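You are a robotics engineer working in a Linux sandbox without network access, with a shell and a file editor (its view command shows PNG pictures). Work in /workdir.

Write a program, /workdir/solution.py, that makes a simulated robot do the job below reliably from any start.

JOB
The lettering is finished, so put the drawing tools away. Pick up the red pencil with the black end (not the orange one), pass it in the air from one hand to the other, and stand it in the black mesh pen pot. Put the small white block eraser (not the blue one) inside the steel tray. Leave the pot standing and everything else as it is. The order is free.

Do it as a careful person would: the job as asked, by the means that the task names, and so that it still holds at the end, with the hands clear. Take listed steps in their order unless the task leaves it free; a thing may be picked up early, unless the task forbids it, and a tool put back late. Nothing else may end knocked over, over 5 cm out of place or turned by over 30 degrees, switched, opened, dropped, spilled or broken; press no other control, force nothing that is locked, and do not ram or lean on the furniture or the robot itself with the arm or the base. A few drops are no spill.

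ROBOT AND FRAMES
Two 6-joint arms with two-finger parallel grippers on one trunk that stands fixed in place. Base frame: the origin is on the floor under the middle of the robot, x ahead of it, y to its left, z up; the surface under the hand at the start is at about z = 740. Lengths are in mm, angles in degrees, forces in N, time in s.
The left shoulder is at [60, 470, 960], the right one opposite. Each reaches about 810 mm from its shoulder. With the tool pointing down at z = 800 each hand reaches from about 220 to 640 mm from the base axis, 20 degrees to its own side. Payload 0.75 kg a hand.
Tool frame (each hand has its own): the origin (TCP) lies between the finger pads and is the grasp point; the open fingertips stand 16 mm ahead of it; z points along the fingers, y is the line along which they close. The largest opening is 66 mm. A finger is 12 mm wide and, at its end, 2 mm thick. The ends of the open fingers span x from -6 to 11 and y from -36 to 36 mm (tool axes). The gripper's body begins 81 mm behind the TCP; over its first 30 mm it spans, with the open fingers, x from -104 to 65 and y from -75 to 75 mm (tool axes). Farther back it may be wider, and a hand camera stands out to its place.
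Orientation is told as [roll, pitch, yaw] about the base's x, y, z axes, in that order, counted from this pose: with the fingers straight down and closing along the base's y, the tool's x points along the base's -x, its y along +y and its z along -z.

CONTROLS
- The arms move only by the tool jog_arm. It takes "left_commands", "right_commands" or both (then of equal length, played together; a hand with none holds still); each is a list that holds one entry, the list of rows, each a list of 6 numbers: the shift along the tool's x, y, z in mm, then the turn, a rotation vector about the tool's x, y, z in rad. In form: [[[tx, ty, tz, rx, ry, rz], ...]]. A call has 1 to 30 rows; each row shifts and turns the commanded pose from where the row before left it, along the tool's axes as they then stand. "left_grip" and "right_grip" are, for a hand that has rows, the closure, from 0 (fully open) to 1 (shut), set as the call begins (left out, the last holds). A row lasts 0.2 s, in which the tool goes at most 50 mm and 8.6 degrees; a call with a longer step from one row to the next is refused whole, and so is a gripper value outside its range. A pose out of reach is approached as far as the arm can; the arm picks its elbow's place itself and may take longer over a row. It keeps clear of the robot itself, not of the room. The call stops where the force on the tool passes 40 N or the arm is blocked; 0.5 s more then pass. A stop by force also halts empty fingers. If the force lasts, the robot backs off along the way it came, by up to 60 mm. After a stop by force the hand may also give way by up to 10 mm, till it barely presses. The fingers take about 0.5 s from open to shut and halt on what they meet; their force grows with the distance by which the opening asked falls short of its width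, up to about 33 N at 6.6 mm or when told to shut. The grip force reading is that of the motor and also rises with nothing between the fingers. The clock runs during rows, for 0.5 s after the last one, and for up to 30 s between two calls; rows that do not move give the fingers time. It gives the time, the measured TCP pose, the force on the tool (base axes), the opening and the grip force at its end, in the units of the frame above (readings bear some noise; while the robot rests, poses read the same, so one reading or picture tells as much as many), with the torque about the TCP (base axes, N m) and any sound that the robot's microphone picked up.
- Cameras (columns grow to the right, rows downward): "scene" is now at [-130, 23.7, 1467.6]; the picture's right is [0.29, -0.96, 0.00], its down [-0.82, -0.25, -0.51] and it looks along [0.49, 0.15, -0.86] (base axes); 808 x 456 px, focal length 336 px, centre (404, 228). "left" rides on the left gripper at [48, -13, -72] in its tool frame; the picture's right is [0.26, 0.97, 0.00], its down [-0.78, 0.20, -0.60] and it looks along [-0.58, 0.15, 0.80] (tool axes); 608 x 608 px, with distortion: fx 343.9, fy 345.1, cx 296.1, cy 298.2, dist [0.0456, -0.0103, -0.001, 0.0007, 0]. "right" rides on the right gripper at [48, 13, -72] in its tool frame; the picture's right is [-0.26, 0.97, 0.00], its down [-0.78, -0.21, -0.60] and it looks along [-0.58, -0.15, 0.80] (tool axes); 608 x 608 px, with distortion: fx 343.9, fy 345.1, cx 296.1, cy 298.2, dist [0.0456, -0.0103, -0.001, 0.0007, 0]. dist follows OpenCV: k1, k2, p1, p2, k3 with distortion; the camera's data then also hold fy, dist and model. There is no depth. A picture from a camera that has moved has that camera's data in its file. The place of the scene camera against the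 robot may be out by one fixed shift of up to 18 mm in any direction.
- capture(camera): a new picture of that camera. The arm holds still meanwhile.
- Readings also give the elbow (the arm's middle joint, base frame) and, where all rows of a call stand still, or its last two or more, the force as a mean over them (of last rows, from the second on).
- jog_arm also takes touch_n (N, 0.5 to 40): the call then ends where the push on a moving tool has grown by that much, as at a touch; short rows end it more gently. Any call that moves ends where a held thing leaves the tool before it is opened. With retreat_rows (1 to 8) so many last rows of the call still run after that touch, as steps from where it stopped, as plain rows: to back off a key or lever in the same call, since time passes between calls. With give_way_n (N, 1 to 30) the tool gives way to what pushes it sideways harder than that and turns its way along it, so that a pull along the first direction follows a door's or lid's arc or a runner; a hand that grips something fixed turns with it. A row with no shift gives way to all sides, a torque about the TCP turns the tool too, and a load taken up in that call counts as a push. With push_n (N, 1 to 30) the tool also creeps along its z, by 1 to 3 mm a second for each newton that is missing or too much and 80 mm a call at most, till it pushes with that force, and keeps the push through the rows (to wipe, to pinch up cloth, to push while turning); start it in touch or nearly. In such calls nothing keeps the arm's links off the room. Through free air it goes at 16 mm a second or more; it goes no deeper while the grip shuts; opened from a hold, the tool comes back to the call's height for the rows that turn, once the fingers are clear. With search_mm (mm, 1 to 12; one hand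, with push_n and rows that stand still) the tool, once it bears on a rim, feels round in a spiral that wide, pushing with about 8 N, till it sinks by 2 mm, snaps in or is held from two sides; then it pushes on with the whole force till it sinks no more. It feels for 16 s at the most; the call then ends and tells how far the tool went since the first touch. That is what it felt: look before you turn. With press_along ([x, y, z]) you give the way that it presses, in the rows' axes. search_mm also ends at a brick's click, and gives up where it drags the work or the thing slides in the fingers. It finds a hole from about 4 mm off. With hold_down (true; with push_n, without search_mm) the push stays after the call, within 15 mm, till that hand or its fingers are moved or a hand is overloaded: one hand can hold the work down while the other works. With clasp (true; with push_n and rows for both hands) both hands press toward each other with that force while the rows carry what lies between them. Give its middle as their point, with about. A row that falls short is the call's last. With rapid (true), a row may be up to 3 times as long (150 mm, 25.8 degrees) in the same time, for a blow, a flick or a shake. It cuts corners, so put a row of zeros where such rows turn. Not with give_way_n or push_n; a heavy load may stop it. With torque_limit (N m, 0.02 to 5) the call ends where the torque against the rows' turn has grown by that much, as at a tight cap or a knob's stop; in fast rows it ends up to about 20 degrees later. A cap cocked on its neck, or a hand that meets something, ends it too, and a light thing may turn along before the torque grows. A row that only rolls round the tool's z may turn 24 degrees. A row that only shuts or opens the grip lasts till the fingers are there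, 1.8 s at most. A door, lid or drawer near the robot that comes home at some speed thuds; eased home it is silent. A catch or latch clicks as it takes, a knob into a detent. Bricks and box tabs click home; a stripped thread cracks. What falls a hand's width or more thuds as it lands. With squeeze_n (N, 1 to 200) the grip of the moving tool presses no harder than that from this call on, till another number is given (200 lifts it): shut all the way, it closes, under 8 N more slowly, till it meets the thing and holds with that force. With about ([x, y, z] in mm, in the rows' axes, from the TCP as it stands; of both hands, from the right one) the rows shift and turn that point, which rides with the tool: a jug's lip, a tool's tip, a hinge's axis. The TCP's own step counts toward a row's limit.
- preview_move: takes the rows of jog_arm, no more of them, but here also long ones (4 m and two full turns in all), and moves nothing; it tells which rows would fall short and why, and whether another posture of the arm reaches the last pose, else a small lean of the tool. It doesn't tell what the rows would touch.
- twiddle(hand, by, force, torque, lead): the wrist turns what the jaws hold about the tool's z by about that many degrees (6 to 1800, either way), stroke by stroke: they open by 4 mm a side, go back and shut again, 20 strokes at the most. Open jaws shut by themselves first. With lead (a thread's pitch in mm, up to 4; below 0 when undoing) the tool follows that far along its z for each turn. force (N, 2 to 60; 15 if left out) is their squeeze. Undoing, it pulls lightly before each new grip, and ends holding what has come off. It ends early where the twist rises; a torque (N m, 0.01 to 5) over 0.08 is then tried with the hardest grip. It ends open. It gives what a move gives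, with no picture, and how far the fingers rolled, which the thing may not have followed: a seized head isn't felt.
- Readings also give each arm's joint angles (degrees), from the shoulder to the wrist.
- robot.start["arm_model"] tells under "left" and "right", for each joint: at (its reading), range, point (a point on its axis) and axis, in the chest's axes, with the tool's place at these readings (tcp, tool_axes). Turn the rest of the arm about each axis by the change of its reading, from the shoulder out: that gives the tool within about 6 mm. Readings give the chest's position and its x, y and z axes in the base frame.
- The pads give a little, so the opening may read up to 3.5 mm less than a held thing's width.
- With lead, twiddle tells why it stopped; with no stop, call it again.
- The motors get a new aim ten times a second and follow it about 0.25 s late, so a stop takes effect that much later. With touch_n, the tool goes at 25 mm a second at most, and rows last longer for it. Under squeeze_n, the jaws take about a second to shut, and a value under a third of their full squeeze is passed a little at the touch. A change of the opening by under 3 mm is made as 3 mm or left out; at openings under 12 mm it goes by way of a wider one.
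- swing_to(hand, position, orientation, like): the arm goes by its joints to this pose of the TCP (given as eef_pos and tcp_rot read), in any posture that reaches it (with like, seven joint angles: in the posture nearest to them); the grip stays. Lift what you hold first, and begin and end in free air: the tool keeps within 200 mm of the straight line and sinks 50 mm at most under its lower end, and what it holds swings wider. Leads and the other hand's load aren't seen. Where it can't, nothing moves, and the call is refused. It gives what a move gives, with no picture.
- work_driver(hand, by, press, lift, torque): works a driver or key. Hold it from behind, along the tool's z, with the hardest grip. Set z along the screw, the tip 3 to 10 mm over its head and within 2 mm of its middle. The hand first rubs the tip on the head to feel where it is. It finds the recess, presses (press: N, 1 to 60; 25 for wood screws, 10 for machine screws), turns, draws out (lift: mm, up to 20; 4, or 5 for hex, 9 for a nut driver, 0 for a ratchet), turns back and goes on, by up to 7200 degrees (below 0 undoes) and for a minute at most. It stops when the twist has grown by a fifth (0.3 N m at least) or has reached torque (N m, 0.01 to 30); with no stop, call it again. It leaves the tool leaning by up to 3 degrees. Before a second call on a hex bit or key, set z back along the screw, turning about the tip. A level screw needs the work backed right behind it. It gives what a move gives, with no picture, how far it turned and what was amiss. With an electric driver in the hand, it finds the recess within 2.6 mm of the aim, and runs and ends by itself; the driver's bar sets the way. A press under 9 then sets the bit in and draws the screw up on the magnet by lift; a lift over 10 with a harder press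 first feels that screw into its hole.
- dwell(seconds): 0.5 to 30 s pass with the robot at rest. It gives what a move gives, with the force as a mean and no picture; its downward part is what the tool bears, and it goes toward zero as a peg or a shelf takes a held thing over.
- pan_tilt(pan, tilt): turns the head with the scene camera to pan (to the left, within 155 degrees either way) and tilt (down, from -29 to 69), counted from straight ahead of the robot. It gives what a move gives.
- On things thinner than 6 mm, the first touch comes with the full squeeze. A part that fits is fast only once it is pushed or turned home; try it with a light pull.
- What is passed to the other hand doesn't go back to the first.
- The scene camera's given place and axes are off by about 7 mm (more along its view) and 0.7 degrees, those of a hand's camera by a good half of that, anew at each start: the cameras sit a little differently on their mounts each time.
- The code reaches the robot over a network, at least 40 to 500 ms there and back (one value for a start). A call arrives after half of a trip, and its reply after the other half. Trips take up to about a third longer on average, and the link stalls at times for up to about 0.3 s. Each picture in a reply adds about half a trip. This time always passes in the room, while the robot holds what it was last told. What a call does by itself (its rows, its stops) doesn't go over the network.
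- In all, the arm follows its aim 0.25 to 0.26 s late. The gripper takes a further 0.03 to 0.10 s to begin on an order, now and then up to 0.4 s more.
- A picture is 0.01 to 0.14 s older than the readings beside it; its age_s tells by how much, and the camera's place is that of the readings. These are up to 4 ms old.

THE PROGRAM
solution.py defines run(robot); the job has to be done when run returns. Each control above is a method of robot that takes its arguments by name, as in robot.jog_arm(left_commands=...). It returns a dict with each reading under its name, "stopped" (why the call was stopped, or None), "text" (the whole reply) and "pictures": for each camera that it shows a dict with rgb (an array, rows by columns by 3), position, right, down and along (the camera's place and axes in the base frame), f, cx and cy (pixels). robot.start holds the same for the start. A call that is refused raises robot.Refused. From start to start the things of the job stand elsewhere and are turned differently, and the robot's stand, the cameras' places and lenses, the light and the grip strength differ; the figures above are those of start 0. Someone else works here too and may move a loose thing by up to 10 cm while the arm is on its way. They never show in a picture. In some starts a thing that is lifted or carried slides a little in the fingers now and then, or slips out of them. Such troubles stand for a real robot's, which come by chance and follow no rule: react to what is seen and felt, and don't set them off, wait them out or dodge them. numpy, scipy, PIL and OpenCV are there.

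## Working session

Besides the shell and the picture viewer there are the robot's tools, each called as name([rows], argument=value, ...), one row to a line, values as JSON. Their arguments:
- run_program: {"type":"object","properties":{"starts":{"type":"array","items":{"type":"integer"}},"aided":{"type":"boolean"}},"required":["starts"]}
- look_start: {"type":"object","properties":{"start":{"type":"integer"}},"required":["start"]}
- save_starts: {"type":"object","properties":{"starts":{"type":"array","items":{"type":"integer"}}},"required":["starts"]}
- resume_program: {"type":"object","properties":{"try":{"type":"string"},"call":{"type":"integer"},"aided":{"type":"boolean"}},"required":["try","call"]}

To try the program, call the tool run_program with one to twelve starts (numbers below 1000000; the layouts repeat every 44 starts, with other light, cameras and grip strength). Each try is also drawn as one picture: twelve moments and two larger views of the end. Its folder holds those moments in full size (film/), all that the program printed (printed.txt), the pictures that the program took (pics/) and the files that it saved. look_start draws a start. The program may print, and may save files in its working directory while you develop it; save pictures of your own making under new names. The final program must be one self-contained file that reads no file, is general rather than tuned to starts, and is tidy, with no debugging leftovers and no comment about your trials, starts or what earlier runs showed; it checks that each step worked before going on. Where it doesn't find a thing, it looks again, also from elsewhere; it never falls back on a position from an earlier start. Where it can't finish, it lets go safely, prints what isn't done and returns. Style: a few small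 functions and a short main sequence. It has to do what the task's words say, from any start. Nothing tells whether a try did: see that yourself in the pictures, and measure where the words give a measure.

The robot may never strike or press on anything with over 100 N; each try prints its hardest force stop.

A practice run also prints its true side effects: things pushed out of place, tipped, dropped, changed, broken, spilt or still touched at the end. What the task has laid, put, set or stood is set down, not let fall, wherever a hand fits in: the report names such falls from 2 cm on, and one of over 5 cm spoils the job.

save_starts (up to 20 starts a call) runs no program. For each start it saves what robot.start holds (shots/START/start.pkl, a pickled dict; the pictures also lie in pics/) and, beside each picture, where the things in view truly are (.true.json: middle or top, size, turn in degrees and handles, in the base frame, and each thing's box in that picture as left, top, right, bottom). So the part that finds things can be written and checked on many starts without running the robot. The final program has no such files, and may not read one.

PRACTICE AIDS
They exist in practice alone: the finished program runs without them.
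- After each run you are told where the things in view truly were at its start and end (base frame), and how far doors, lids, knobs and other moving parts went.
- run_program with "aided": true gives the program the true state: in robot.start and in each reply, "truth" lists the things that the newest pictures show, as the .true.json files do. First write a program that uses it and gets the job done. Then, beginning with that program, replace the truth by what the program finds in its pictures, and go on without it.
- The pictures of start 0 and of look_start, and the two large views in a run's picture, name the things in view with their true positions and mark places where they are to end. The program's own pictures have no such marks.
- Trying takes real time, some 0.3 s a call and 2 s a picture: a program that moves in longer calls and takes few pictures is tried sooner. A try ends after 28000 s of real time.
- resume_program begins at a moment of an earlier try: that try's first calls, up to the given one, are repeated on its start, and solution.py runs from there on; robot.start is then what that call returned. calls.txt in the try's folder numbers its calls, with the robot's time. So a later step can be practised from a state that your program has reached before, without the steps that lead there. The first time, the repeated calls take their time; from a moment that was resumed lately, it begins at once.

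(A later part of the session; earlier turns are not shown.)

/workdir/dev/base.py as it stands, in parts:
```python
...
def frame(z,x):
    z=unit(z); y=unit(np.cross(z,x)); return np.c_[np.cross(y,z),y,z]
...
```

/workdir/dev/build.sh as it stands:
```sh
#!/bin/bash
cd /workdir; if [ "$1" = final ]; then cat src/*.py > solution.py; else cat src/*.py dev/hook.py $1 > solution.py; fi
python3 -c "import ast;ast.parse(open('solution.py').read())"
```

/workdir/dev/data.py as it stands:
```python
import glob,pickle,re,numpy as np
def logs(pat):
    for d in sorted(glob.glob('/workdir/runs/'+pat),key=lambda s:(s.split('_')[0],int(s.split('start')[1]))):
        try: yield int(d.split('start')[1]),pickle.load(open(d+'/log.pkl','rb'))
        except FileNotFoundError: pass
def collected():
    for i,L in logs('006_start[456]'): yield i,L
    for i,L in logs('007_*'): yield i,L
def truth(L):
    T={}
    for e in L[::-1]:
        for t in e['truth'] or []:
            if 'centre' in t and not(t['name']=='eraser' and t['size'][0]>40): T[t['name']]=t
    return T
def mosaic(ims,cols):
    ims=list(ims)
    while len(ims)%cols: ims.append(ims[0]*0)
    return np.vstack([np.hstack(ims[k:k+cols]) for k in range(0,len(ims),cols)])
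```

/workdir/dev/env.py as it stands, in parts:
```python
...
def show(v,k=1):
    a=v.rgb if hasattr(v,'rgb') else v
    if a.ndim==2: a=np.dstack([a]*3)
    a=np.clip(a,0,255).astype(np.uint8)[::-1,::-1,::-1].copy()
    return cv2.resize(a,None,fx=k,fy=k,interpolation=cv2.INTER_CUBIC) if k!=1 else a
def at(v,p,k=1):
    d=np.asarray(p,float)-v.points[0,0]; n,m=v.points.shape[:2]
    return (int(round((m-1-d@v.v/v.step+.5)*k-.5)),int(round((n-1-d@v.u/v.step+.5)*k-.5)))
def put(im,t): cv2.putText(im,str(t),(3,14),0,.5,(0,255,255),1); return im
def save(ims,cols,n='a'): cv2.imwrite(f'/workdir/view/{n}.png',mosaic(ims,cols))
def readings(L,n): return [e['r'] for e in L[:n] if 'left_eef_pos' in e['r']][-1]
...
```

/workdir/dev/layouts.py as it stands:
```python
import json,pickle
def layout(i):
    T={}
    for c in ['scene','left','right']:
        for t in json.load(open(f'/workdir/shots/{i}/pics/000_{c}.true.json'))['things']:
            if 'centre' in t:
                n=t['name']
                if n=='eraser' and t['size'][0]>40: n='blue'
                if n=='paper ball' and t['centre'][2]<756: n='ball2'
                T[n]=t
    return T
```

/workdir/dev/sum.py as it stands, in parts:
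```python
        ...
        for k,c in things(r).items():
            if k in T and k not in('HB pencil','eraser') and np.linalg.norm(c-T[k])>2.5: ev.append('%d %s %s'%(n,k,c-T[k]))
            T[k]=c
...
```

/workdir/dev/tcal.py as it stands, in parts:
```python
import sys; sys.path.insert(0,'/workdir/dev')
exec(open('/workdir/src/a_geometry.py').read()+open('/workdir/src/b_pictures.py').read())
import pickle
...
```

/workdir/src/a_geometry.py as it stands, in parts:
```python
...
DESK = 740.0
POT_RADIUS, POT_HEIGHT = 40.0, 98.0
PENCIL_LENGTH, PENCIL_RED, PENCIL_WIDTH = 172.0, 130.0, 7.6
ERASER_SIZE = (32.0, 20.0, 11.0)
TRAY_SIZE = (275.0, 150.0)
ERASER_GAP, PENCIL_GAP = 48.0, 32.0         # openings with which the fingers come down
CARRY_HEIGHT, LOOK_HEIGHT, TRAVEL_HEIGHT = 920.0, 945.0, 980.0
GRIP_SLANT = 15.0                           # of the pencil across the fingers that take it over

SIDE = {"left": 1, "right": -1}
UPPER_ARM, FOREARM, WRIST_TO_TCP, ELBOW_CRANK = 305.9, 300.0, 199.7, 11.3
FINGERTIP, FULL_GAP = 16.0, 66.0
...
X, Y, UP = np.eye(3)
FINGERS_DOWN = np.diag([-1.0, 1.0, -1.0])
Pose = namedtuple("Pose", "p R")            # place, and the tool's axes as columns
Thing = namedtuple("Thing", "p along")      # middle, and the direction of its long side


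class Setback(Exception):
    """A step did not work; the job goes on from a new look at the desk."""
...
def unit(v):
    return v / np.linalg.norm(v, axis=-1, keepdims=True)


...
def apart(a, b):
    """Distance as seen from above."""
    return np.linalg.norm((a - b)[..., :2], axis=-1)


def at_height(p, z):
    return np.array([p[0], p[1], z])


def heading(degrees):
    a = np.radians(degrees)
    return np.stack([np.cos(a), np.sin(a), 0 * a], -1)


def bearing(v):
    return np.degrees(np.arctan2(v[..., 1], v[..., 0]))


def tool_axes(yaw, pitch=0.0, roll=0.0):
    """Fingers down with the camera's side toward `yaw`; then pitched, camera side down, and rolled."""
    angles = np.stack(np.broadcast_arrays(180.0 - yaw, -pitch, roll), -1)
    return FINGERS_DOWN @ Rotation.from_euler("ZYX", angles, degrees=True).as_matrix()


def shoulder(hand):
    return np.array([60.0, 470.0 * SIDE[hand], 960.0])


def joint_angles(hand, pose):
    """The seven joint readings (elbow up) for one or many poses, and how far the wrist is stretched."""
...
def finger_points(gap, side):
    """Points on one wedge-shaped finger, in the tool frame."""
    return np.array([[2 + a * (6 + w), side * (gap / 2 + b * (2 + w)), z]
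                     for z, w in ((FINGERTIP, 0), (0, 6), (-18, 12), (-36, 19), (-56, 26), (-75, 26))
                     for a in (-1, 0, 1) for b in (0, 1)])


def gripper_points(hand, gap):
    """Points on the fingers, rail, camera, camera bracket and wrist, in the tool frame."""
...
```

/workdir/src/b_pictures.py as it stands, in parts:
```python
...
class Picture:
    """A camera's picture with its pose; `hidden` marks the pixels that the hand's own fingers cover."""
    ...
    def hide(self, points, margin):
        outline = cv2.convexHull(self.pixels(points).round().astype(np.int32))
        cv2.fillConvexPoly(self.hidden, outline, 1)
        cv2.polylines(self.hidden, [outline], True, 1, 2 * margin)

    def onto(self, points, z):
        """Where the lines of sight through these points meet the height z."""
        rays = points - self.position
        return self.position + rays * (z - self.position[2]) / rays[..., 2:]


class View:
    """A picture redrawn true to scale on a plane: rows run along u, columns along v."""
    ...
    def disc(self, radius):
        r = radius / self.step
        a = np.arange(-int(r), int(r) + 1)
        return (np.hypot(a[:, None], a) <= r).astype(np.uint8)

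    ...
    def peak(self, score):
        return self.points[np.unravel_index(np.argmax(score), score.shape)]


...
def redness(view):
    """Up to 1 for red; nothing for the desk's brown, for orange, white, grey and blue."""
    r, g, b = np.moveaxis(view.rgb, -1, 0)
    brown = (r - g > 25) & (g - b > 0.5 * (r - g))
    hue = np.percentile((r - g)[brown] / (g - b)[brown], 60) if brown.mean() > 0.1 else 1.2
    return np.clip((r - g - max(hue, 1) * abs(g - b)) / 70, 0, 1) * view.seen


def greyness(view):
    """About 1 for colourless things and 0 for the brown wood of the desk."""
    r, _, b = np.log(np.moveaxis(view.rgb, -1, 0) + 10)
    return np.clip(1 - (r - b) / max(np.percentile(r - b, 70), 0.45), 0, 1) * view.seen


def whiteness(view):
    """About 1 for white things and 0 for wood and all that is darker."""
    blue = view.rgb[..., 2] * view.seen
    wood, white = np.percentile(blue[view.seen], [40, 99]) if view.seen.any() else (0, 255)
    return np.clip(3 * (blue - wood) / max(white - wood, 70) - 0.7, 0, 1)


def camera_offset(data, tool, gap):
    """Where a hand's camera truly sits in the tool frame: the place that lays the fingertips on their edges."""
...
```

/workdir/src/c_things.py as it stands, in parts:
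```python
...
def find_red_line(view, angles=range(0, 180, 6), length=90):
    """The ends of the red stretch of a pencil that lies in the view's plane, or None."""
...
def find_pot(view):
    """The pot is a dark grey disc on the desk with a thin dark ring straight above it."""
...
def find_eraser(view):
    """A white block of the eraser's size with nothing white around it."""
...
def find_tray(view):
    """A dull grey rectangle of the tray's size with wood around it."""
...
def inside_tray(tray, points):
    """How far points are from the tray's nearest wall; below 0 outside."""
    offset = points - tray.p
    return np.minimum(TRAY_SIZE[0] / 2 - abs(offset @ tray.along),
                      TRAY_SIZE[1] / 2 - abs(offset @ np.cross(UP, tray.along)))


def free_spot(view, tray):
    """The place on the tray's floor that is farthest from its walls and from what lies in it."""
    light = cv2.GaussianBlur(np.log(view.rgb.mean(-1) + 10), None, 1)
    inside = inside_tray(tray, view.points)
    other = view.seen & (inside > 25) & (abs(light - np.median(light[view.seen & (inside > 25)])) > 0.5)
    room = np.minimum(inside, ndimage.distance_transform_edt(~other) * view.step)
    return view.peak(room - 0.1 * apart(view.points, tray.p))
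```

View /workdir/view/a.png

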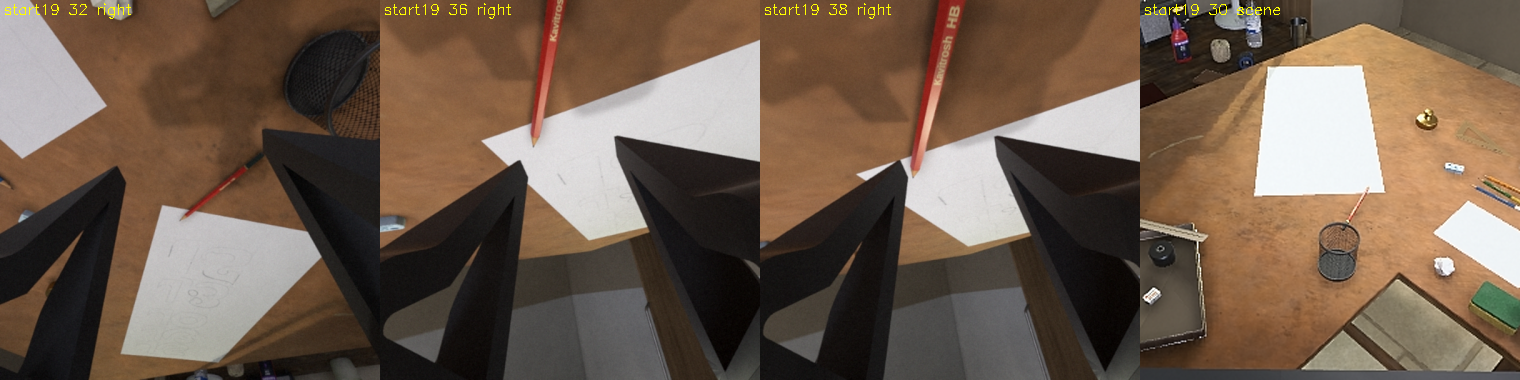

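```bash
cd /workdir && cp -r src dev/src_012 && python3 - <<'E'
import re
p='src/a_geometry.py'; s=open(p).read()
s=s.replace('''ERASER_GAP, PENCIL_GAP = 48.0, 32.0         # openings with which the fingers come down
CARRY_HEIGHT, LOOK_HEIGHT, TRAVEL_HEIGHT = 920.0, 945.0, 980.0
GRIP_SLANT = 15.0                           # of the pencil across the fingers that take it over
''','''CARRY_HEIGHT, LOOK_HEIGHT, TRAVEL_HEIGHT = 920.0, 945.0, 980.0
SPARE_GAP = 26.0                            # the fingers come down this much wider than the thing
''')
s=s.replace('''Thing = namedtuple("Thing", "p along")      # middle, and the direction of its long side
''','''Thing = namedtuple("Thing", "p along")      # middle, and the direction of its long side
Load = namedtuple("Load", "kind pitch lead")    # tool pitch at which it lies level; its middle's way to the camera's side
''')
s=s.replace('''def shoulder(hand):''','''def load_axis(load):
    """The direction of a held thing's long side in the tool frame."""
    c, s, _ = heading(load.pitch)
    return np.array([c, 0, -s])


def shoulder(hand):''')
open(p,'w').write(s)

p='src/c_things.py'; s=open(p).read()
s=s[:s.index('def free_spot')]+'''def red_in_pot(picture, pot):
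    """Whether red shows over the pot's floor, where no pencil that lies beside the pot can be."""
    view = View(picture, pot + 4 * UP, (100, 100), 1)
    return redness(view)[apart(view.points, pot) < POT_RADIUS - 5].sum() > 15


# gaps: the readings of fingers that hold it; sides, askew, roll: how the fingers may stand to it
Kind = namedtuple("Kind", "name find length width gaps sides askew roll")
ERASER = Kind("eraser", find_eraser, *ERASER_SIZE[:2], (6, 34), (0, 90, 180, 270), 27, 12)
PENCIL = Kind("pencil", find_pencil, PENCIL_LENGTH, PENCIL_WIDTH, (1.2, 9.5), (0, 180), 45, 6)
'''
open(p,'w').write(s)
E
cat > src/d_robot.py <<'E'


# ---------------------------------------------------------------- the robot

class Rig:
    """The robot with its newest readings, its two arms and the head camera, and what it has done so far."""

    def __init__(self, robot):
        self.robot, self.readings = robot, robot.start
        self.left, self.right = Arm(self, "left"), Arm(self, "right")
        self.eraser_laid = self.pencil_passed = False

    def call(self, control, **arguments):
        try:
            self.readings = getattr(self.robot, control)(**arguments)
        except self.robot.Refused as refusal:
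            raise Setback(f"{control} was refused: {refusal}") from None

    def capture(self, camera):
        return self.robot.capture(camera=camera)["pictures"][camera]

    def head_picture(self):
        return Picture(self.capture("scene"))

    def park(self):
        for arm in sorted((self.right, self.left), key=lambda arm: arm.holding):
            arm.park()


class Arm:
    """One arm. Its soft joints trail their command, so each move is reckoned from the readings."""

    def __init__(self, rig, hand):
        self.rig, self.hand, self.load = rig, hand, None
        self.camera_offsets = [camera_offset(rig.readings["pictures"][hand], self.pose, self.gap)]

    @property
    def pose(self):
        turn = Rotation.from_euler("xyz", self.rig.readings[self.hand + "_tcp_rot"], degrees=True)
        return Pose(np.array(self.rig.readings[self.hand + "_eef_pos"], float), turn.as_matrix() @ FINGERS_DOWN)

    @property
    def level(self):
        return self.pose.R[2, 2] > -0.6

    @property
    def gap(self):
        return self.rig.readings[self.hand + "_finger_gap"]

    @property
    def holding(self):
        return self.load is not None and self.load.kind.gaps[0] < self.gap < self.load.kind.gaps[1]

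    def check_load(self):
        if not self.holding:
            raise Setback(f"the {self.load.kind.name} is not in the {self.hand} hand")

    def check_free(self):
        if self.rig.readings["stopped"]:
            raise Setback(f"the {self.hand} arm was {self.rig.readings['stopped']}")

    def play(self, rows, gap=None, **options):
        if gap is not None:
            options[self.hand + "_grip"] = 1 - min(gap / FULL_GAP, 1)
        self.rig.call("jog_arm", **{self.hand + "_commands": [np.asarray(rows, float).tolist()]}, **options)

    def jog(self, goal, pace=25):
        """One straight move; `pace` is the length of a row."""
        start = self.pose
        shift, turn = (goal.p - start.p) @ start.R, Rotation.from_matrix(start.R.T @ goal.R).as_rotvec()
        count = int(min(max(np.linalg.norm(shift) / pace, np.linalg.norm(turn) / 0.11) + 1, 30))
        so_far = Rotation.from_rotvec(np.arange(count)[:, None] * turn / count)
        self.play(np.c_[so_far.inv().apply(shift), np.tile(turn, (count, 1))] / count)
        self.check_free()

    def move(self, goal, within=8, pace=25):
        for _ in range(4):
            self.jog(goal, pace)
            if np.linalg.norm((goal.p - self.pose.p) * [1, 1, 0.5]) < within:
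                return

    def swing(self, goal):
        """A move by the joints, or a straight one where that is refused."""
        turn = goal.R @ FINGERS_DOWN
        yaw = bearing(turn[:, 0])
        rest = Rotation.from_euler("z", -yaw, degrees=True).as_matrix() @ turn
        roll, pitch = np.degrees([np.arctan2(-rest[1, 2], rest[1, 1]), np.arctan2(-rest[2, 0], rest[0, 0])])
        try:
            self.rig.call("swing_to", hand=self.hand, position=goal.p.tolist(), orientation=[roll, pitch, float(yaw)],
                          like=joint_angles(self.hand, goal)[0].tolist())
        except Setback:
            self.move(goal, within=20)
        self.check_free()

    def travel(self, goal):
        """Go far through free air. If the wrist has to bend the other way, it swings over on the spot first."""
        bend = joint_angles(self.hand, goal)[0][5]
        if bend * self.rig.readings[self.hand + "_joint angles"][5] < 0:
            yaw = 180.0 - 30 * SIDE[self.hand]
            wrist = shoulder(self.hand) - 350 * heading(yaw) + 180 * UP
            before, after = tool_axes(yaw, np.array([95.0, 0.0] if bend > 0 else [0.0, 95.0]))
            self.move(Pose(wrist + WRIST_TO_TCP * before[:, 2], before), within=30, pace=35)
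            self.swing(Pose(wrist + WRIST_TO_TCP * after[:, 2], after))
        if bend > 0:
            self.swing(goal)
        else:
            self.move(goal, pace=35)

    def grip(self, gap):
        self.play(np.zeros((2, 6)), gap)

    def let_go(self):
        self.load = None
        self.grip(self.gap + SPARE_GAP)

    def touch_down(self):
        """Creep straight down until the tool bears lightly on something and sinks no more."""
        before = np.inf
        for _ in range(10):
            self.play(np.zeros((15, 6)), push_n=3, press_along=(-UP @ self.pose.R).tolist())
            if before - self.pose.p[2] < 2:
                return
            before = self.pose.p[2]

    def rise(self, height):
        if self.pose.p[2] < height - 10:
            self.move(raised(self.hand, self.pose, height), within=20)

    def back_off(self):
        self.move(Pose(self.pose.p - 90 * self.pose.R[:, 2] + 15 * UP, self.pose.R), within=20)

    def park(self):
        """Go to the side, out of the head camera's way; an empty hand opens."""
        side = SIDE[self.hand]
        home = Pose(np.array([280.0, 420.0 * side, TRAVEL_HEIGHT]), tool_axes(180.0 - 10 * side))
        if self.load is not None and not self.holding:
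            self.let_go()
        if self.level and not self.holding:
            self.back_off()
        self.rise(TRAVEL_HEIGHT + 60 * self.holding)
        if not self.holding and self.gap < FULL_GAP - 2:
            self.grip(FULL_GAP)
        if np.linalg.norm(self.pose.p - home.p) > 25:
            self.travel(home)

    def look(self):
        data, tool = self.rig.capture(self.hand), self.pose
        if not self.level and self.gap > FULL_GAP - 2:
            self.camera_offsets.append(camera_offset(data, tool, self.gap))
        picture = Picture(data, tool.p + tool.R @ np.median(self.camera_offsets, 0))
        for side in (1, -1):
            finger = finger_points(self.gap, side)
            picture.hide(tool.p + finger[finger[:, 2] > -40] @ tool.R.T, 2)
        return picture
E
cat > src/e_plan.py <<'E'


# ---------------------------------------------------------------- planning

# leads: where the thing's middle may be, as in Load, the best first; steepest: the tool's largest pitch
Way = namedtuple("Way", "hand leads steepest penalty")
ERASER_TO_LAY, ERASER_TO_BRING = Way("left", (0,), 44, 0), Way("right", (0,), 44, 6)
PENCIL_TO_PASS = Way("right", (-22, -5, -38), 44, 40)
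PENCIL_TO_STAND, PENCIL_TO_BRING = Way("left", (55, 45), 12, 0), Way("left", (0, 30, -30), 44, 15)
TAKEN_OVER = Load(PENCIL, -15.0, 55.0)


class Desk:
    """What the head camera shows of the desk. `error` takes its places to where a hand finds them."""

    def __init__(self, picture):
        self.view = View(picture, np.array([490.0, 0.0, DESK + 4]), (320, 560), 2)
        self.view.wanted = self.view.seen & (self.view.points[..., 1] > -400)
        self.pot = find_pot(self.view)
        self.tray = find_tray(View(picture, np.array([490.0, 0.0, DESK + 22]), (320, 560), 4))
        self.error = np.zeros(3)

    def room(self, but=None):
        """A map of the distance to the nearest low thing on the desk or the tray's floor, but for a masked one."""
        view = self.view
        sheets = cv2.morphologyEx(whiteness(view), cv2.MORPH_OPEN, view.disc(35)) > 0.5
        sheets = cv2.dilate(sheets.astype(np.uint8), view.disc(20)) * (greyness(view) > 0)
        things = ((greyness(view) > 0.35) & (sheets == 0)).astype(np.uint8)
        things = (cv2.morphologyEx(things, cv2.MORPH_OPEN, view.disc(5)) > 0) | (redness(view) > 0.25)
        inside = inside_tray(self.tray, view.points)
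        light = cv2.GaussianBlur(np.log(view.rgb.mean(-1) + 10), None, 1)
        things[inside > 0] = True
        things[inside > 20] = abs(light - np.median(light[inside > 20]))[inside > 20] > 0.5
        return ndimage.distance_transform_edt(~things if but is None else ~things | but) * view.step

    def look_up(self, room, points):
        cells = np.moveaxis((points - self.error - self.view.points[0, 0])[..., :2] / self.view.step, -1, 0)
        return ndimage.map_coordinates(room, cells, order=0, mode="nearest")

    def spot_in_tray(self):
        points = self.view.points
        score = self.room() - 0.1 * apart(points, self.tray.p)
        return self.view.peak(np.where(inside_tray(self.tray, points) > 20, score, -np.inf)) + self.error


def beyond(value, limit, scale):
    return (np.maximum(value - limit, 0) / scale) ** 2


def awkwardness(hand, pose):
    """A cost for poses at the end of the arm's reach, with a straight wrist, or near the end of its roll."""
    angles, stretch = joint_angles(hand, pose)
    bend, roll = abs(angles[..., 5]), abs(angles[..., 6])
    return (beyond(stretch, 545, 14) + beyond(stretch, 570, 2) + beyond(-bend, -25, 8)
            + beyond(roll, 0, 150) + beyond(roll, 140, 8))


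def cheapest(poses, costs):
    best = np.argmin(costs)
    return Pose(poses.p[best], poses.R[best])


def raised(hand, pose, height):
    """The pose at another height, drawn toward the shoulder as far as the arm's reach asks."""
    inward = heading(bearing(shoulder(hand) - pose.p + WRIST_TO_TCP * pose.R[:, 2]))
    places = at_height(pose.p, height) + np.arange(0, 200, 2)[:, None] * inward
    limit = max(joint_angles(hand, pose)[1], 560)
    return Pose(places[np.argmax(joint_angles(hand, Pose(places, pose.R))[1] <= limit)], pose.R)


def outlook(hand, place, pot):
    """A high pose from which the hand's camera sees a place on the desk between the fingers, past the pot."""
    aside, distance = np.array(list(product(range(-60, 61, 15), range(80, 340, 20)))).T
    yaw = bearing(shoulder(hand) - place) + aside
    poses = Pose(at_height(place, LOOK_HEIGHT) + distance[:, None] * heading(yaw), tool_axes(yaw))
    sight = place + np.linspace(0, 0.36, 8)[:, None, None] * (distance[:, None] + 48) * heading(yaw)
    return cheapest(poses, 4 * awkwardness(hand, poses) + (aside / 50) ** 2 + ((distance - 80) / 100) ** 2
                    + beyond(-apart(sight, pot).min(0), -POT_RADIUS - 25, 8))


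def best_reach(hand, desk, room, kind, places, yaws, costs, pitches):
    """The least costly way to put the fingertips on the desk at one of the places, each with its yaw and cost."""
    k, pitch, roll = (a.ravel() for a in np.meshgrid(range(len(places)), pitches, np.linspace(-1, 1, 5)))
    R = tool_axes(yaws[k], pitch, roll * kind.roll)
    poses = Pose(places[k] - (FINGERTIP - 4) * R[..., 2], R)
    shape = gripper_points(hand, kind.width + SPARE_GAP)
    points = poses.p[:, None] + np.einsum("nij,mj->nmi", R, shape)
    height = points[..., 2] - DESK
    off_pot = np.maximum(apart(points, desk.pot + desk.error) - POT_RADIUS, height - POT_HEIGHT)
    off_things = desk.look_up(room, points) + np.maximum(height - 30, 0)
    cost = (costs[k] + (pitch / 25) ** 2 + (1.5 * roll) ** 2 + awkwardness(hand, poses)
            + beyond(-height[:, shape[:, 2] < -50].min(1), -25, 7)
            + beyond(-off_pot.min(1), -32, 10) + beyond(-off_things.min(1), -14, 7))
    return cost.min(), cheapest(poses, cost)


def plan_grasp(desk, kind, thing, way):
    """The cost and the pose of the best grasp on a thing that lies on the desk."""
    offset = desk.view.points + desk.error - thing.p
    along = np.clip(offset @ thing.along, -kind.length / 2, kind.length / 2)
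    room = desk.room(but=apart(offset, along[..., None] * thing.along) < kind.width / 2 + 12)
    side, askew, lead = np.array(list(product(kind.sides, np.linspace(-1, 1, 7), way.leads))).T
    yaws = bearing(thing.along) + side
    places = at_height(thing.p, DESK + 4) - lead[:, None] * heading(yaws)
    costs = way.penalty + (1.9 * askew) ** 2 + (side % 180 > 0) + ((lead - way.leads[0]) / 25) ** 2
    return best_reach(way.hand, desk, room, kind, places, yaws + askew * kind.askew, costs,
                      np.arange(-32, way.steepest + 1, 4))


def plan_lay_down(hand, desk, load):
    """A pose that puts a held thing on a free part of the desk, within easy reach of the left hand."""
    x, y, turn = np.array(list(product(range(290, 520, 30), range(-90, 160, 30), range(-90, 91, 30)))).T
    places = np.c_[x, y, 0 * x + DESK + 4]
    yaws = bearing(shoulder(hand) - places) + turn
    reach = load.lead + np.linspace(-0.5, 0.5, 9)[:, None, None] * load.kind.length
    points, room = places + reach * heading(yaws), desk.room()
    costs = (beyond(-desk.look_up(room, points).min(0), -50, 10) + beyond(apart(points[4], shoulder("left")), 520, 30)
             + beyond(-apart(points, desk.pot + desk.error).min(0), -150, 30))
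    return best_reach(hand, desk, room, load.kind, places, yaws, costs, load.pitch + np.array([-5, 0, 5]))[1]


def over_pot(place, load):
    """The pose in which the left hand holds the pencil upright, its foot a little higher than the pot."""
    turn = np.arange(0, 41, 5)
    R = tool_axes(90.0 + turn, np.clip(90 + load.pitch, 55, 100))
    foot = (load.lead + PENCIL_LENGTH / 2) * load_axis(load)
    poses = Pose(at_height(place, DESK + POT_HEIGHT + 35) - R @ foot, R)
    return cheapest(poses, awkwardness("left", poses) + (turn / 60) ** 2)
E
cat > src/f_steps.py <<'E'


# ---------------------------------------------------------------- looking, picking up and setting down

def survey(rig):
    """Clear the view and map the desk; what a hand still holds is laid down first."""
    rig.park()
    for pan, tilt in ((0, 48), (-25, 54), (25, 54), (0, 62)):
        rig.call("pan_tilt", pan=pan, tilt=tilt)
        desk = Desk(rig.head_picture())
        if desk.pot is not None and desk.tray is not None:
            break
    else:
        raise Setback("the pot or the tray is not to be seen")
    for arm in (rig.left, rig.right):
        if arm.holding:
            lay_down(arm, desk)
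            return survey(rig)
    return desk


def look_over(arm, desk, place):
    arm.travel(outlook(arm.hand, place, desk.pot))
    return View(arm.look(), at_height(place, DESK + 5), (135, 135), 1.5)


def sightings(rig, desk, kind):
    """What the head camera finds of a thing, then what the hands' cameras find all over the desk."""
    yield kind.find(desk.view)
    for y, x in product((100.0, -100.0, 300.0, -300.0), (350.0, 560.0)):
        arm = rig.left if y > 0 else rig.right
        thing = kind.find(look_over(arm, desk, np.array([x, y, DESK])))
        arm.park()
        yield thing


def match_cameras(rig, desk, kind, thing):
    """Bring the map up to date with the pot's place, and with how far a hand's view of a thing is from the head's."""
    picture = rig.head_picture()
    same = kind.find(View(picture, thing.p, (70, 70), 2))
    pot = find_pot(View(picture, desk.pot + 4 * UP, (140, 140), 2))
    desk.error = desk.error if same is None else at_height(thing.p - same.p, 0)
    desk.pot = desk.pot if pot is None else pot


def fetch(rig, desk, kind, ways):
    """Find a thing and pick it up in the least awkward of the ways, which is returned."""
    for rough in filter(None, sightings(rig, desk, kind)):
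        way = min(ways, key=lambda way: plan_grasp(desk, kind, rough, way)[0])
        arm = getattr(rig, way.hand)
        thing = kind.find(look_over(arm, desk, rough.p))
        if thing is not None:
            match_cameras(rig, desk, kind, thing)
            pick_up(arm, kind, thing, plan_grasp(desk, kind, thing, way)[1])
            return way
        arm.park()
    raise Setback(f"the {kind.name} is not to be found")


def steer(arm, kind, thing, grasp):
    """How far the hand's camera now shows the thing from where it was thought to be."""
    seen = kind.find(View(arm.look(), thing.p, (80, 80), 1))
    if seen is None:
        raise Setback(f"the {kind.name} is no longer under the hand")
    change = seen.p - thing.p
    if kind is PENCIL:                      # seen only in part: its line counts, not its middle
        change = seen.p - grasp.p - (FINGERTIP - 4) * grasp.R[:, 2]
        change -= (change @ seen.along) * seen.along
    if np.hypot(*change[:2]) > 30 or abs(seen.along @ thing.along) < 0.9:
        raise Setback(f"the {kind.name} has been moved")
    return at_height(change, 0)


def pick_up(arm, kind, thing, grasp):
    """Come down on a thing, steering by the hand's camera, shut the fingers at the desk's height, and lift it."""
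    span = kind.width + 12 * abs(grasp.R[:, 1] @ thing.along)
    lead = (thing.p - grasp.p - (FINGERTIP - 4) * grasp.R[:, 2]) @ heading(bearing(grasp.R[:, 0]))
    arm.grip(span + SPARE_GAP)
    arm.move(raised(arm.hand, grasp, grasp.p[2] + 150), within=15)
    for height in (65, 28):
        arm.move(raised(arm.hand, grasp, grasp.p[2] + height))
        change = steer(arm, kind, thing, grasp)
        grasp, thing = grasp._replace(p=grasp.p + change), thing._replace(p=thing.p + change)
    arm.move(grasp._replace(p=grasp.p + 24 * UP), within=3)
    for gap in (span + 4, 0):
        arm.touch_down()
        arm.grip(gap)
    arm.load = Load(kind, np.degrees(np.arcsin(-grasp.R[2, 0])), lead)
    arm.check_load()
    arm.rise(CARRY_HEIGHT)
    arm.check_load()


def set_down(arm, pose):
    """Lower what the hand holds from the carrying height till it lies, and let go."""
    arm.move(pose._replace(p=pose.p + 30 * UP))
    arm.touch_down()
    arm.check_load()
    if arm.pose.p[2] > pose.p[2] + 24:
        raise Setback(f"something is in the way under the {arm.load.kind.name}")
    arm.let_go()


def lay_down(arm, desk):
    pose = plan_lay_down(arm.hand, desk, arm.load)
    arm.move(raised(arm.hand, pose, CARRY_HEIGHT), within=15)
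    set_down(arm, pose)


# ---------------------------------------------------------------- the eraser

def lay_in_tray(rig, desk):
    arm = rig.left
    for _ in range(3):
        spot = desk.spot_in_tray()
        pose = Pose(spot + FINGERTIP * UP, tool_axes(bearing(shoulder("left") - spot)))
        arm.move(raised("left", pose, CARRY_HEIGHT), within=15)
        now = Desk(rig.head_picture())
        if now.tray is None or apart(now.tray.p, desk.tray.p) < 20:
            break
        desk.view, desk.tray = now.view, now.tray
    set_down(arm, pose)
    rig.eraser_laid = True


def eraser_in_tray(desk):
    view = View(desk.view.picture, at_height(desk.tray.p, DESK + 9), (150, 150), 2)
    view.wanted = inside_tray(desk.tray, view.points) > 10
    return find_eraser(view) is not None


def put_eraser_away(rig, desk):
    """One round of this job; true once the eraser has been laid in the tray and is seen there."""
    if rig.eraser_laid and eraser_in_tray(desk):
        return True
    rig.eraser_laid = False
    if fetch(rig, desk, ERASER, [ERASER_TO_LAY, ERASER_TO_BRING]) is ERASER_TO_LAY:
        lay_in_tray(rig, desk)
    else:
        lay_down(rig.right, desk)
    return False


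# ---------------------------------------------------------------- the pencil

def red_stretch(picture, near, axis, normal):
    """The two ends, the second toward `axis`, of the red on a pencil in the air, taken to lie in a given plane."""
    view = View(picture, near, (90, 100), 1, axis, unit(np.cross(normal, axis)))
    ends = find_red_line(view, range(-40, 41, 5), 45)
    if ends is None:
        raise Setback("the pencil is not to be seen in the hand")
    return ends[np.argsort(ends @ axis)]


def sight_top(arm, top, axis):
    """The place of the hand's camera and its line of sight to the upper end of the red."""
    picture = arm.look()
    end = red_stretch(picture, top - 30 * axis, axis, top - picture.position)[1]
    return picture.position, unit(end - picture.position)


def locate_top(arm, top, axis, R, distance):
    """Cross two lines of sight. The hand goes the same way before both, so that its joints' play drops out."""
    sights = []
    for side in (-35, -22, 22):
        arm.jog(Pose(top - distance * R[:, 2] + side * R[:, 1] - 20 * axis, R))
        if abs(side) < 30:
            sights.append(sight_top(arm, top, axis))
    across = [np.eye(3) - np.outer(ray, ray) for _, ray in sights]
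    found = np.linalg.lstsq(sum(across), sum(a @ start for a, (start, _) in zip(across, sights)), rcond=None)[0]
    if np.linalg.norm(found - top) > distance:
        raise Setback("the pencil's end is not where it should be")
    return found


def take_top(arm, top, axis, R):
    """Shut the fingers under the red's upper end. They are wedges, so their gap tells how deep the pencil is in."""
    arm.travel(Pose(top - 130 * R[:, 2], R))
    for distance in (110, 55):
        top = locate_top(arm, top, axis, R, distance)
    for _ in range(3):
        arm.move(Pose(top - 10 * axis - 35 * R[:, 2], R), within=4)
        start, ray = sight_top(arm, top, axis)
        top = start + ray * ((top - start) @ ray)
        arm.move(Pose(top - 10 * axis - 2 * R[:, 2], R), within=3, pace=10)
        arm.grip(0)
        if PENCIL.gaps[0] < arm.gap < 5.6:
            return
        arm.grip(FULL_GAP)
        top = top + 14 * ray
    raise Setback("the left hand gets no hold on the pencil")


def hand_over(rig, desk):
    """The right hand holds the pencil upright, away from the pot, and the left takes it by its upper end."""
    left, right, load = rig.left, rig.right, rig.right.load
    pitch = 90 + (load.pitch + TAKEN_OVER.pitch) / 2
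    place = max((np.array([430.0, y, 965.0]) for y in (-60, 20, 100)),
                key=lambda p: min(apart(p, desk.pot), 110) - abs(p[1]) / 50)
    right.move(Pose(np.array([420.0, -110.0, 940.0]), tool_axes(-90.0, 30.0)), within=30)
    right.move(Pose(place, tool_axes(-90.0, pitch)))
    axis = -right.pose.R @ load_axis(load)
    top = right.pose.p + (FINGERTIP - 4) * right.pose.R[:, 2] + (PENCIL_RED / 2 - load.lead) * axis
    take_top(left, top, axis, tool_axes(90.0, pitch))
    left.load, rig.pencil_passed = TAKEN_OVER, right.holding
    right.let_go()
    right.back_off()
    right.move(Pose(np.array([420.0, -210.0, 950.0]), tool_axes(-90.0, 30.0)), within=30)
    right.park()
    left.check_load()


def aim_at_pot(rig, desk):
    """Bring the pencil upright over the pot, by what the head camera shows of both."""
    arm = rig.left
    for _ in range(6):
        arm.move(over_pot(desk.pot + desk.error, arm.load), within=4)
        picture, tool, load = rig.head_picture(), arm.pose, arm.load
        pot = find_pot(View(picture, desk.pot + 4 * UP, (140, 140), 2))
        desk.pot = desk.pot if pot is None else pot
        down = tool.R @ load_axis(load)
        upper, lower = red_stretch(picture, tool.p + (load.lead + 10) * down, down, tool.R[:, 1])
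        down = unit(lower - upper)
        arm.load = load._replace(pitch=np.degrees(np.arctan2(-down @ tool.R[:, 2], down @ tool.R[:, 0])))
        reckoned = tool.p + (load.lead + PENCIL_LENGTH / 2) * down
        seen = picture.onto(lower + (PENCIL_LENGTH - PENCIL_RED) / 2 * down, reckoned[2])
        desk.error = reckoned - seen
        if pot is not None and apart(seen, pot) < 8 and abs(arm.load.pitch - load.pitch) < 8:
            return
    raise Setback("the pencil does not come to rest over the pot")


def stand_in_pot(rig, desk):
    """Lower the pencil till its foot is on the pot's floor, and only then let go."""
    arm = rig.left
    for _ in range(3):
        aim_at_pot(rig, desk)
        hover = arm.pose.p[2]
        arm.touch_down()
        arm.check_load()
        pot = find_pot(View(rig.head_picture(), desk.pot + 4 * UP, (140, 140), 2))
        if hover - arm.pose.p[2] > POT_HEIGHT - 10 and (pot is None or apart(pot, desk.pot) < 15):
            return arm.let_go()
        arm.rise(hover)
    raise Setback("the pencil does not go into the pot")


def pencil_in_pot(rig, desk):
    if red_in_pot(desk.view.picture, desk.pot):
        return True
    view = look_over(rig.left, desk, desk.pot)
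    rig.left.park()
    pot = find_pot(view)
    return pot is not None and red_in_pot(view.picture, pot)


def put_pencil_away(rig, desk):
    """One round of this job; true once the pencil is seen in the pot. Once passed, it stays with the left hand."""
    if rig.pencil_passed and pencil_in_pot(rig, desk):
        return True
    way = fetch(rig, desk, PENCIL, [PENCIL_TO_PASS] + rig.pencil_passed * [PENCIL_TO_STAND, PENCIL_TO_BRING])
    if way is PENCIL_TO_BRING:
        lay_down(rig.left, desk)
        return False
    if way is PENCIL_TO_PASS:
        hand_over(rig, desk)
    else:
        rig.left.park()
        rig.left.travel(Pose(np.array([430.0, 150.0, 1050.0]), tool_axes(90.0, 85.0)))
    stand_in_pot(rig, desk)
    return False


# ---------------------------------------------------------------- the job

def attempt(step):
    try:
        return step()
    except Setback as setback:
        print("Setback:", setback)
        return False


def run(robot):
    rig = Rig(robot)
    for job, undone in ((put_eraser_away, "the eraser is not seen in the tray"),
                        (put_pencil_away, "the pencil is not seen in the pot")):
        if not any(attempt(lambda: job(rig, survey(rig))) for _ in range(10)):
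            print("Not done:", undone)
            attempt(lambda: survey(rig))
E
dev/build.sh; python3 - <<'E'
exec(open('/workdir/dev/env.py').read())
import time
for i,L in list(logs('011_*'))+list(logs('012_*')):
    sc=[n for n,e in enumerate(L) if e['fn']=='capture' and e['args']['camera']=='scene' and 'survey' in e['where']]
    out=[]
    for n in sc:
        t=time.time(); pic=Picture(L[n]['r']['pictures']['scene']); d=Desk(pic)
        v=View(pic,d.pot+4*UP,(100,100),1)
        out.append('%d red%.0f er%d'%(n,redness(v)[apart(v.points,d.pot)<35].sum(),eraser_in_tray(d)))
    print(i,out,d.spot_in_tray(),d.tray.p,'%.1fs'%(time.time()-t))
E
```

```text
1 ['4 red0 er0', '27 red0 er0', '51 red0 er1', '93 red0 er1'] [340. 196. 744.] [406. 224. 762.] 0.5s
2 ['4 red14 er0'] [384. 220. 744.] [398. 224. 762.] 0.5s
5 ['5 red15 er0', '28 red14 er1', '90 red345 er1'] [396. 246. 744.] [382. 264. 762.] 0.5s
6 ['5 red0 er0', '27 red0 er1', '85 red1 er1'] [286. 188. 744.] [358. 224. 762.] 0.5s
19 ['4 red1 er0', '29 red3 er1', '45 red2 er1'] [328. 276. 744.] [390. 292. 762.] 0.5s
30 ['5 red8 er0', '28 red8 er0', '51 red8 er1', '67 red7 er1'] [280. 288. 744.] [350. 320. 762.] 0.5s
1 ['4 red0 er0', '31 red0 er0', '56 red0 er1', '124 red165 er1'] [340. 196. 744.] [406. 224. 762.] 0.5s
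2 ['4 red16 er0', '29 red17 er0', '54 red25 er1'] [406. 246. 744.] [398. 224. 762.] 0.5s
19 ['4 red2 er0', '30 red2 er1', '94 red40 er1'] [328. 274. 744.] [390. 292. 762.] 0.5s
21 ['5 red4 er0', '30 red2 er1', '94 red2 er1'] [288. 274. 744.] [358. 308. 762.] 0.4s
27 ['4 red5 er0', '29 red4 er0', '54 red5 er1', '119 red206 er1'] [372. 256. 744.] [362. 272. 762.] 0.4s
30 ['5 red7 er0', '30 red11 er0', '55 red8 er1', '121 red369 er1'] [280. 292. 744.] [350. 324. 762.] 0.4s
```

```bash
cd /workdir && python3 - <<'E'
exec(open('/workdir/dev/env.py').read())
ims=[];ims2=[]
for pat,n in (('011_start6',85),('012_start21',94),('012_start19',94),('012_start2',54),('012_start1',124),('011_start5',90)):
    i,L=next(logs(pat)); pic=Picture(L[n]['r']['pictures']['scene']); d=Desk(pic)
    v=View(pic,d.pot+4*UP+30*X,(110,110),1); im=show(v); cv2.circle(im,at(v,d.pot),35,(0,255,0)); ims.append(put(im,pat)); ims2.append(show(redness(v)*255))
    print([(t['centre'],t['yaw'],t['tilt']) for t in L[n]['r']['truth'] if t['name']=='HB pencil'])
save(ims+ims2,6)
E
```

```text
[([404.0, -27.0, 816.0], -90.0, 73)]
[([360.0, 0.0, 814.0], 112.0, 55)]
[([440.0, -60.0, 817.0], -63.0, 56)]
[([503.0, -291.0, 744.0], 140.0, 0)]
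[([471.0, -138.0, 814.0], 61.0, 122)]
[([298.0, -41.0, 814.0], 110.0, 56)]
```

View /workdir/view/a.png

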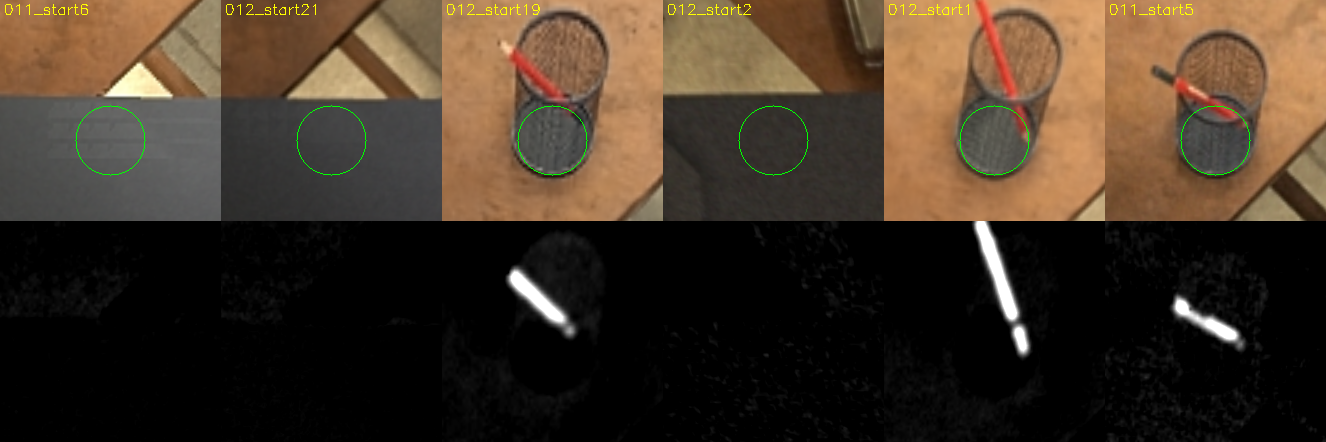

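```bash
cd /workdir && python3 - <<'E'
p='src/c_things.py'; s=open(p).read()
a=s.index('def red_in_pot'); b=s.index('# gaps:')
s=s[:a]+'''def red_in_pot(picture, pot, margin):
    """Whether red shows over the pot's floor, where no pencil that lies beside the pot can be."""
    view = View(picture, pot + 4 * UP, (100, 100), 1)
    return (redness(view)[apart(view.points, pot) < POT_RADIUS + margin] > 0.4).sum() > 15


'''+s[b:]
open(p,'w').write(s)
p='src/d_robot.py'; s=open(p).read()
s=s.replace('''        return Picture(self.capture("scene"))
''','''        picture = Picture(self.capture("scene"))
        picture.hide(np.array(list(product((0, 225), (-600, 600), [DESK]))), 1)     # the robot's own chest
        return picture
''').replace("self.eraser_laid = self.pencil_passed = False","self.eraser_laid = self.pencil_passed = self.pencil_stood = False")
open(p,'w').write(s)
p='src/f_steps.py'; s=open(p).read()
a=s.index('def pencil_in_pot'); b=s.index('def put_pencil_away')
s=s[:a]+'''def pencil_in_pot(rig, desk):
    margin = 4 if rig.pencil_stood else -4
    if red_in_pot(desk.view.picture, desk.pot, margin):
        return True
    arm = rig.left if desk.pot[1] > 0 else rig.right
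    view = look_over(arm, desk, desk.pot)
    arm.park()
    pot = find_pot(view)
    return pot is not None and red_in_pot(view.picture, pot, margin)


'''+s[b:]
s=s.replace('''            return arm.let_go()
''','''            rig.pencil_stood = True
            return arm.let_go()
''')
open(p,'w').write(s)
p='dev/env.py'; s=open(p).read()
s+='''def headpic(L,n):
    p=Picture(L[n]['r']['pictures']['scene']); p.hide(np.array(list(product((0, 225), (-600, 600), [DESK]))), 1); return p
'''
open(p,'w').write(s)
E
dev/build.sh; python3 - <<'E'
exec(open('/workdir/dev/env.py').read())
import time
for i,L in list(logs('011_*'))+list(logs('012_*')):
    sc=[n for n,e in enumerate(L) if e['fn']=='capture' and e['args']['camera']=='scene' and 'survey' in e['where']]
    out=[]
    for n in sc:
        t=time.time(); pic=headpic(L,n); d=Desk(pic)
        v=View(pic,d.pot+4*UP,(100,100),1)
        out.append('%d red%d/%d er%d'%(n,(redness(v)[apart(v.points,d.pot)<36]>.4).sum(),(redness(v)[apart(v.points,d.pot)<44]>.4).sum(),eraser_in_tray(d)))
    print(i,out,d.pot)
for i,L in collected():
    n=[n for n,e in enumerate(L) if e.get('pictures') and 'scene' in e['pictures']] if 'fn' not in L[0] else None
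    print(i,L[0].keys(),len(L)); break
E
```

```text
1 ['4 red0/0 er0', '27 red0/0 er0', '51 red0/0 er1', '93 red0/0 er1'] [ 466. -140.  740.]
2 ['4 red0/0 er0'] [ 476. -160.  740.]
5 ['5 red0/0 er0', '28 red0/0 er1', '90 red374/600 er1'] [322. -40. 740.]
6 ['5 red0/0 er0', '27 red0/0 er1', '85 red322/476 er1'] [398. -64. 740.]
19 ['4 red0/0 er0', '29 red0/0 er1', '45 red0/0 er1'] [446. -62. 740.]
30 ['5 red0/0 er0', '28 red0/0 er0', '51 red0/0 er1', '67 red0/0 er1'] [416.  84. 740.]
1 ['4 red0/0 er0', '31 red0/0 er0', '56 red0/0 er1', '124 red198/367 er1'] [ 464. -140.  740.]
2 ['4 red0/0 er0', '29 red0/0 er0', '54 red0/0 er1'] [ 468. -162.  740.]
19 ['4 red0/0 er0', '30 red0/0 er1', '94 red40/204 er1'] [448. -64. 740.]
21 ['5 red0/0 er0', '30 red0/0 er1', '94 red145/373 er1'] [354. -20. 740.]
27 ['4 red0/0 er0', '29 red0/0 er0', '54 red0/0 er1', '119 red204/287 er1'] [ 350. -112.  740.]
30 ['5 red0/0 er0', '30 red0/0 er0', '55 red0/0 er1', '121 red404/558 er1'] [416.  82. 740.]
4 dict_keys(['tag', 'cam', 'pic', 'r', 'truth']) 6
```

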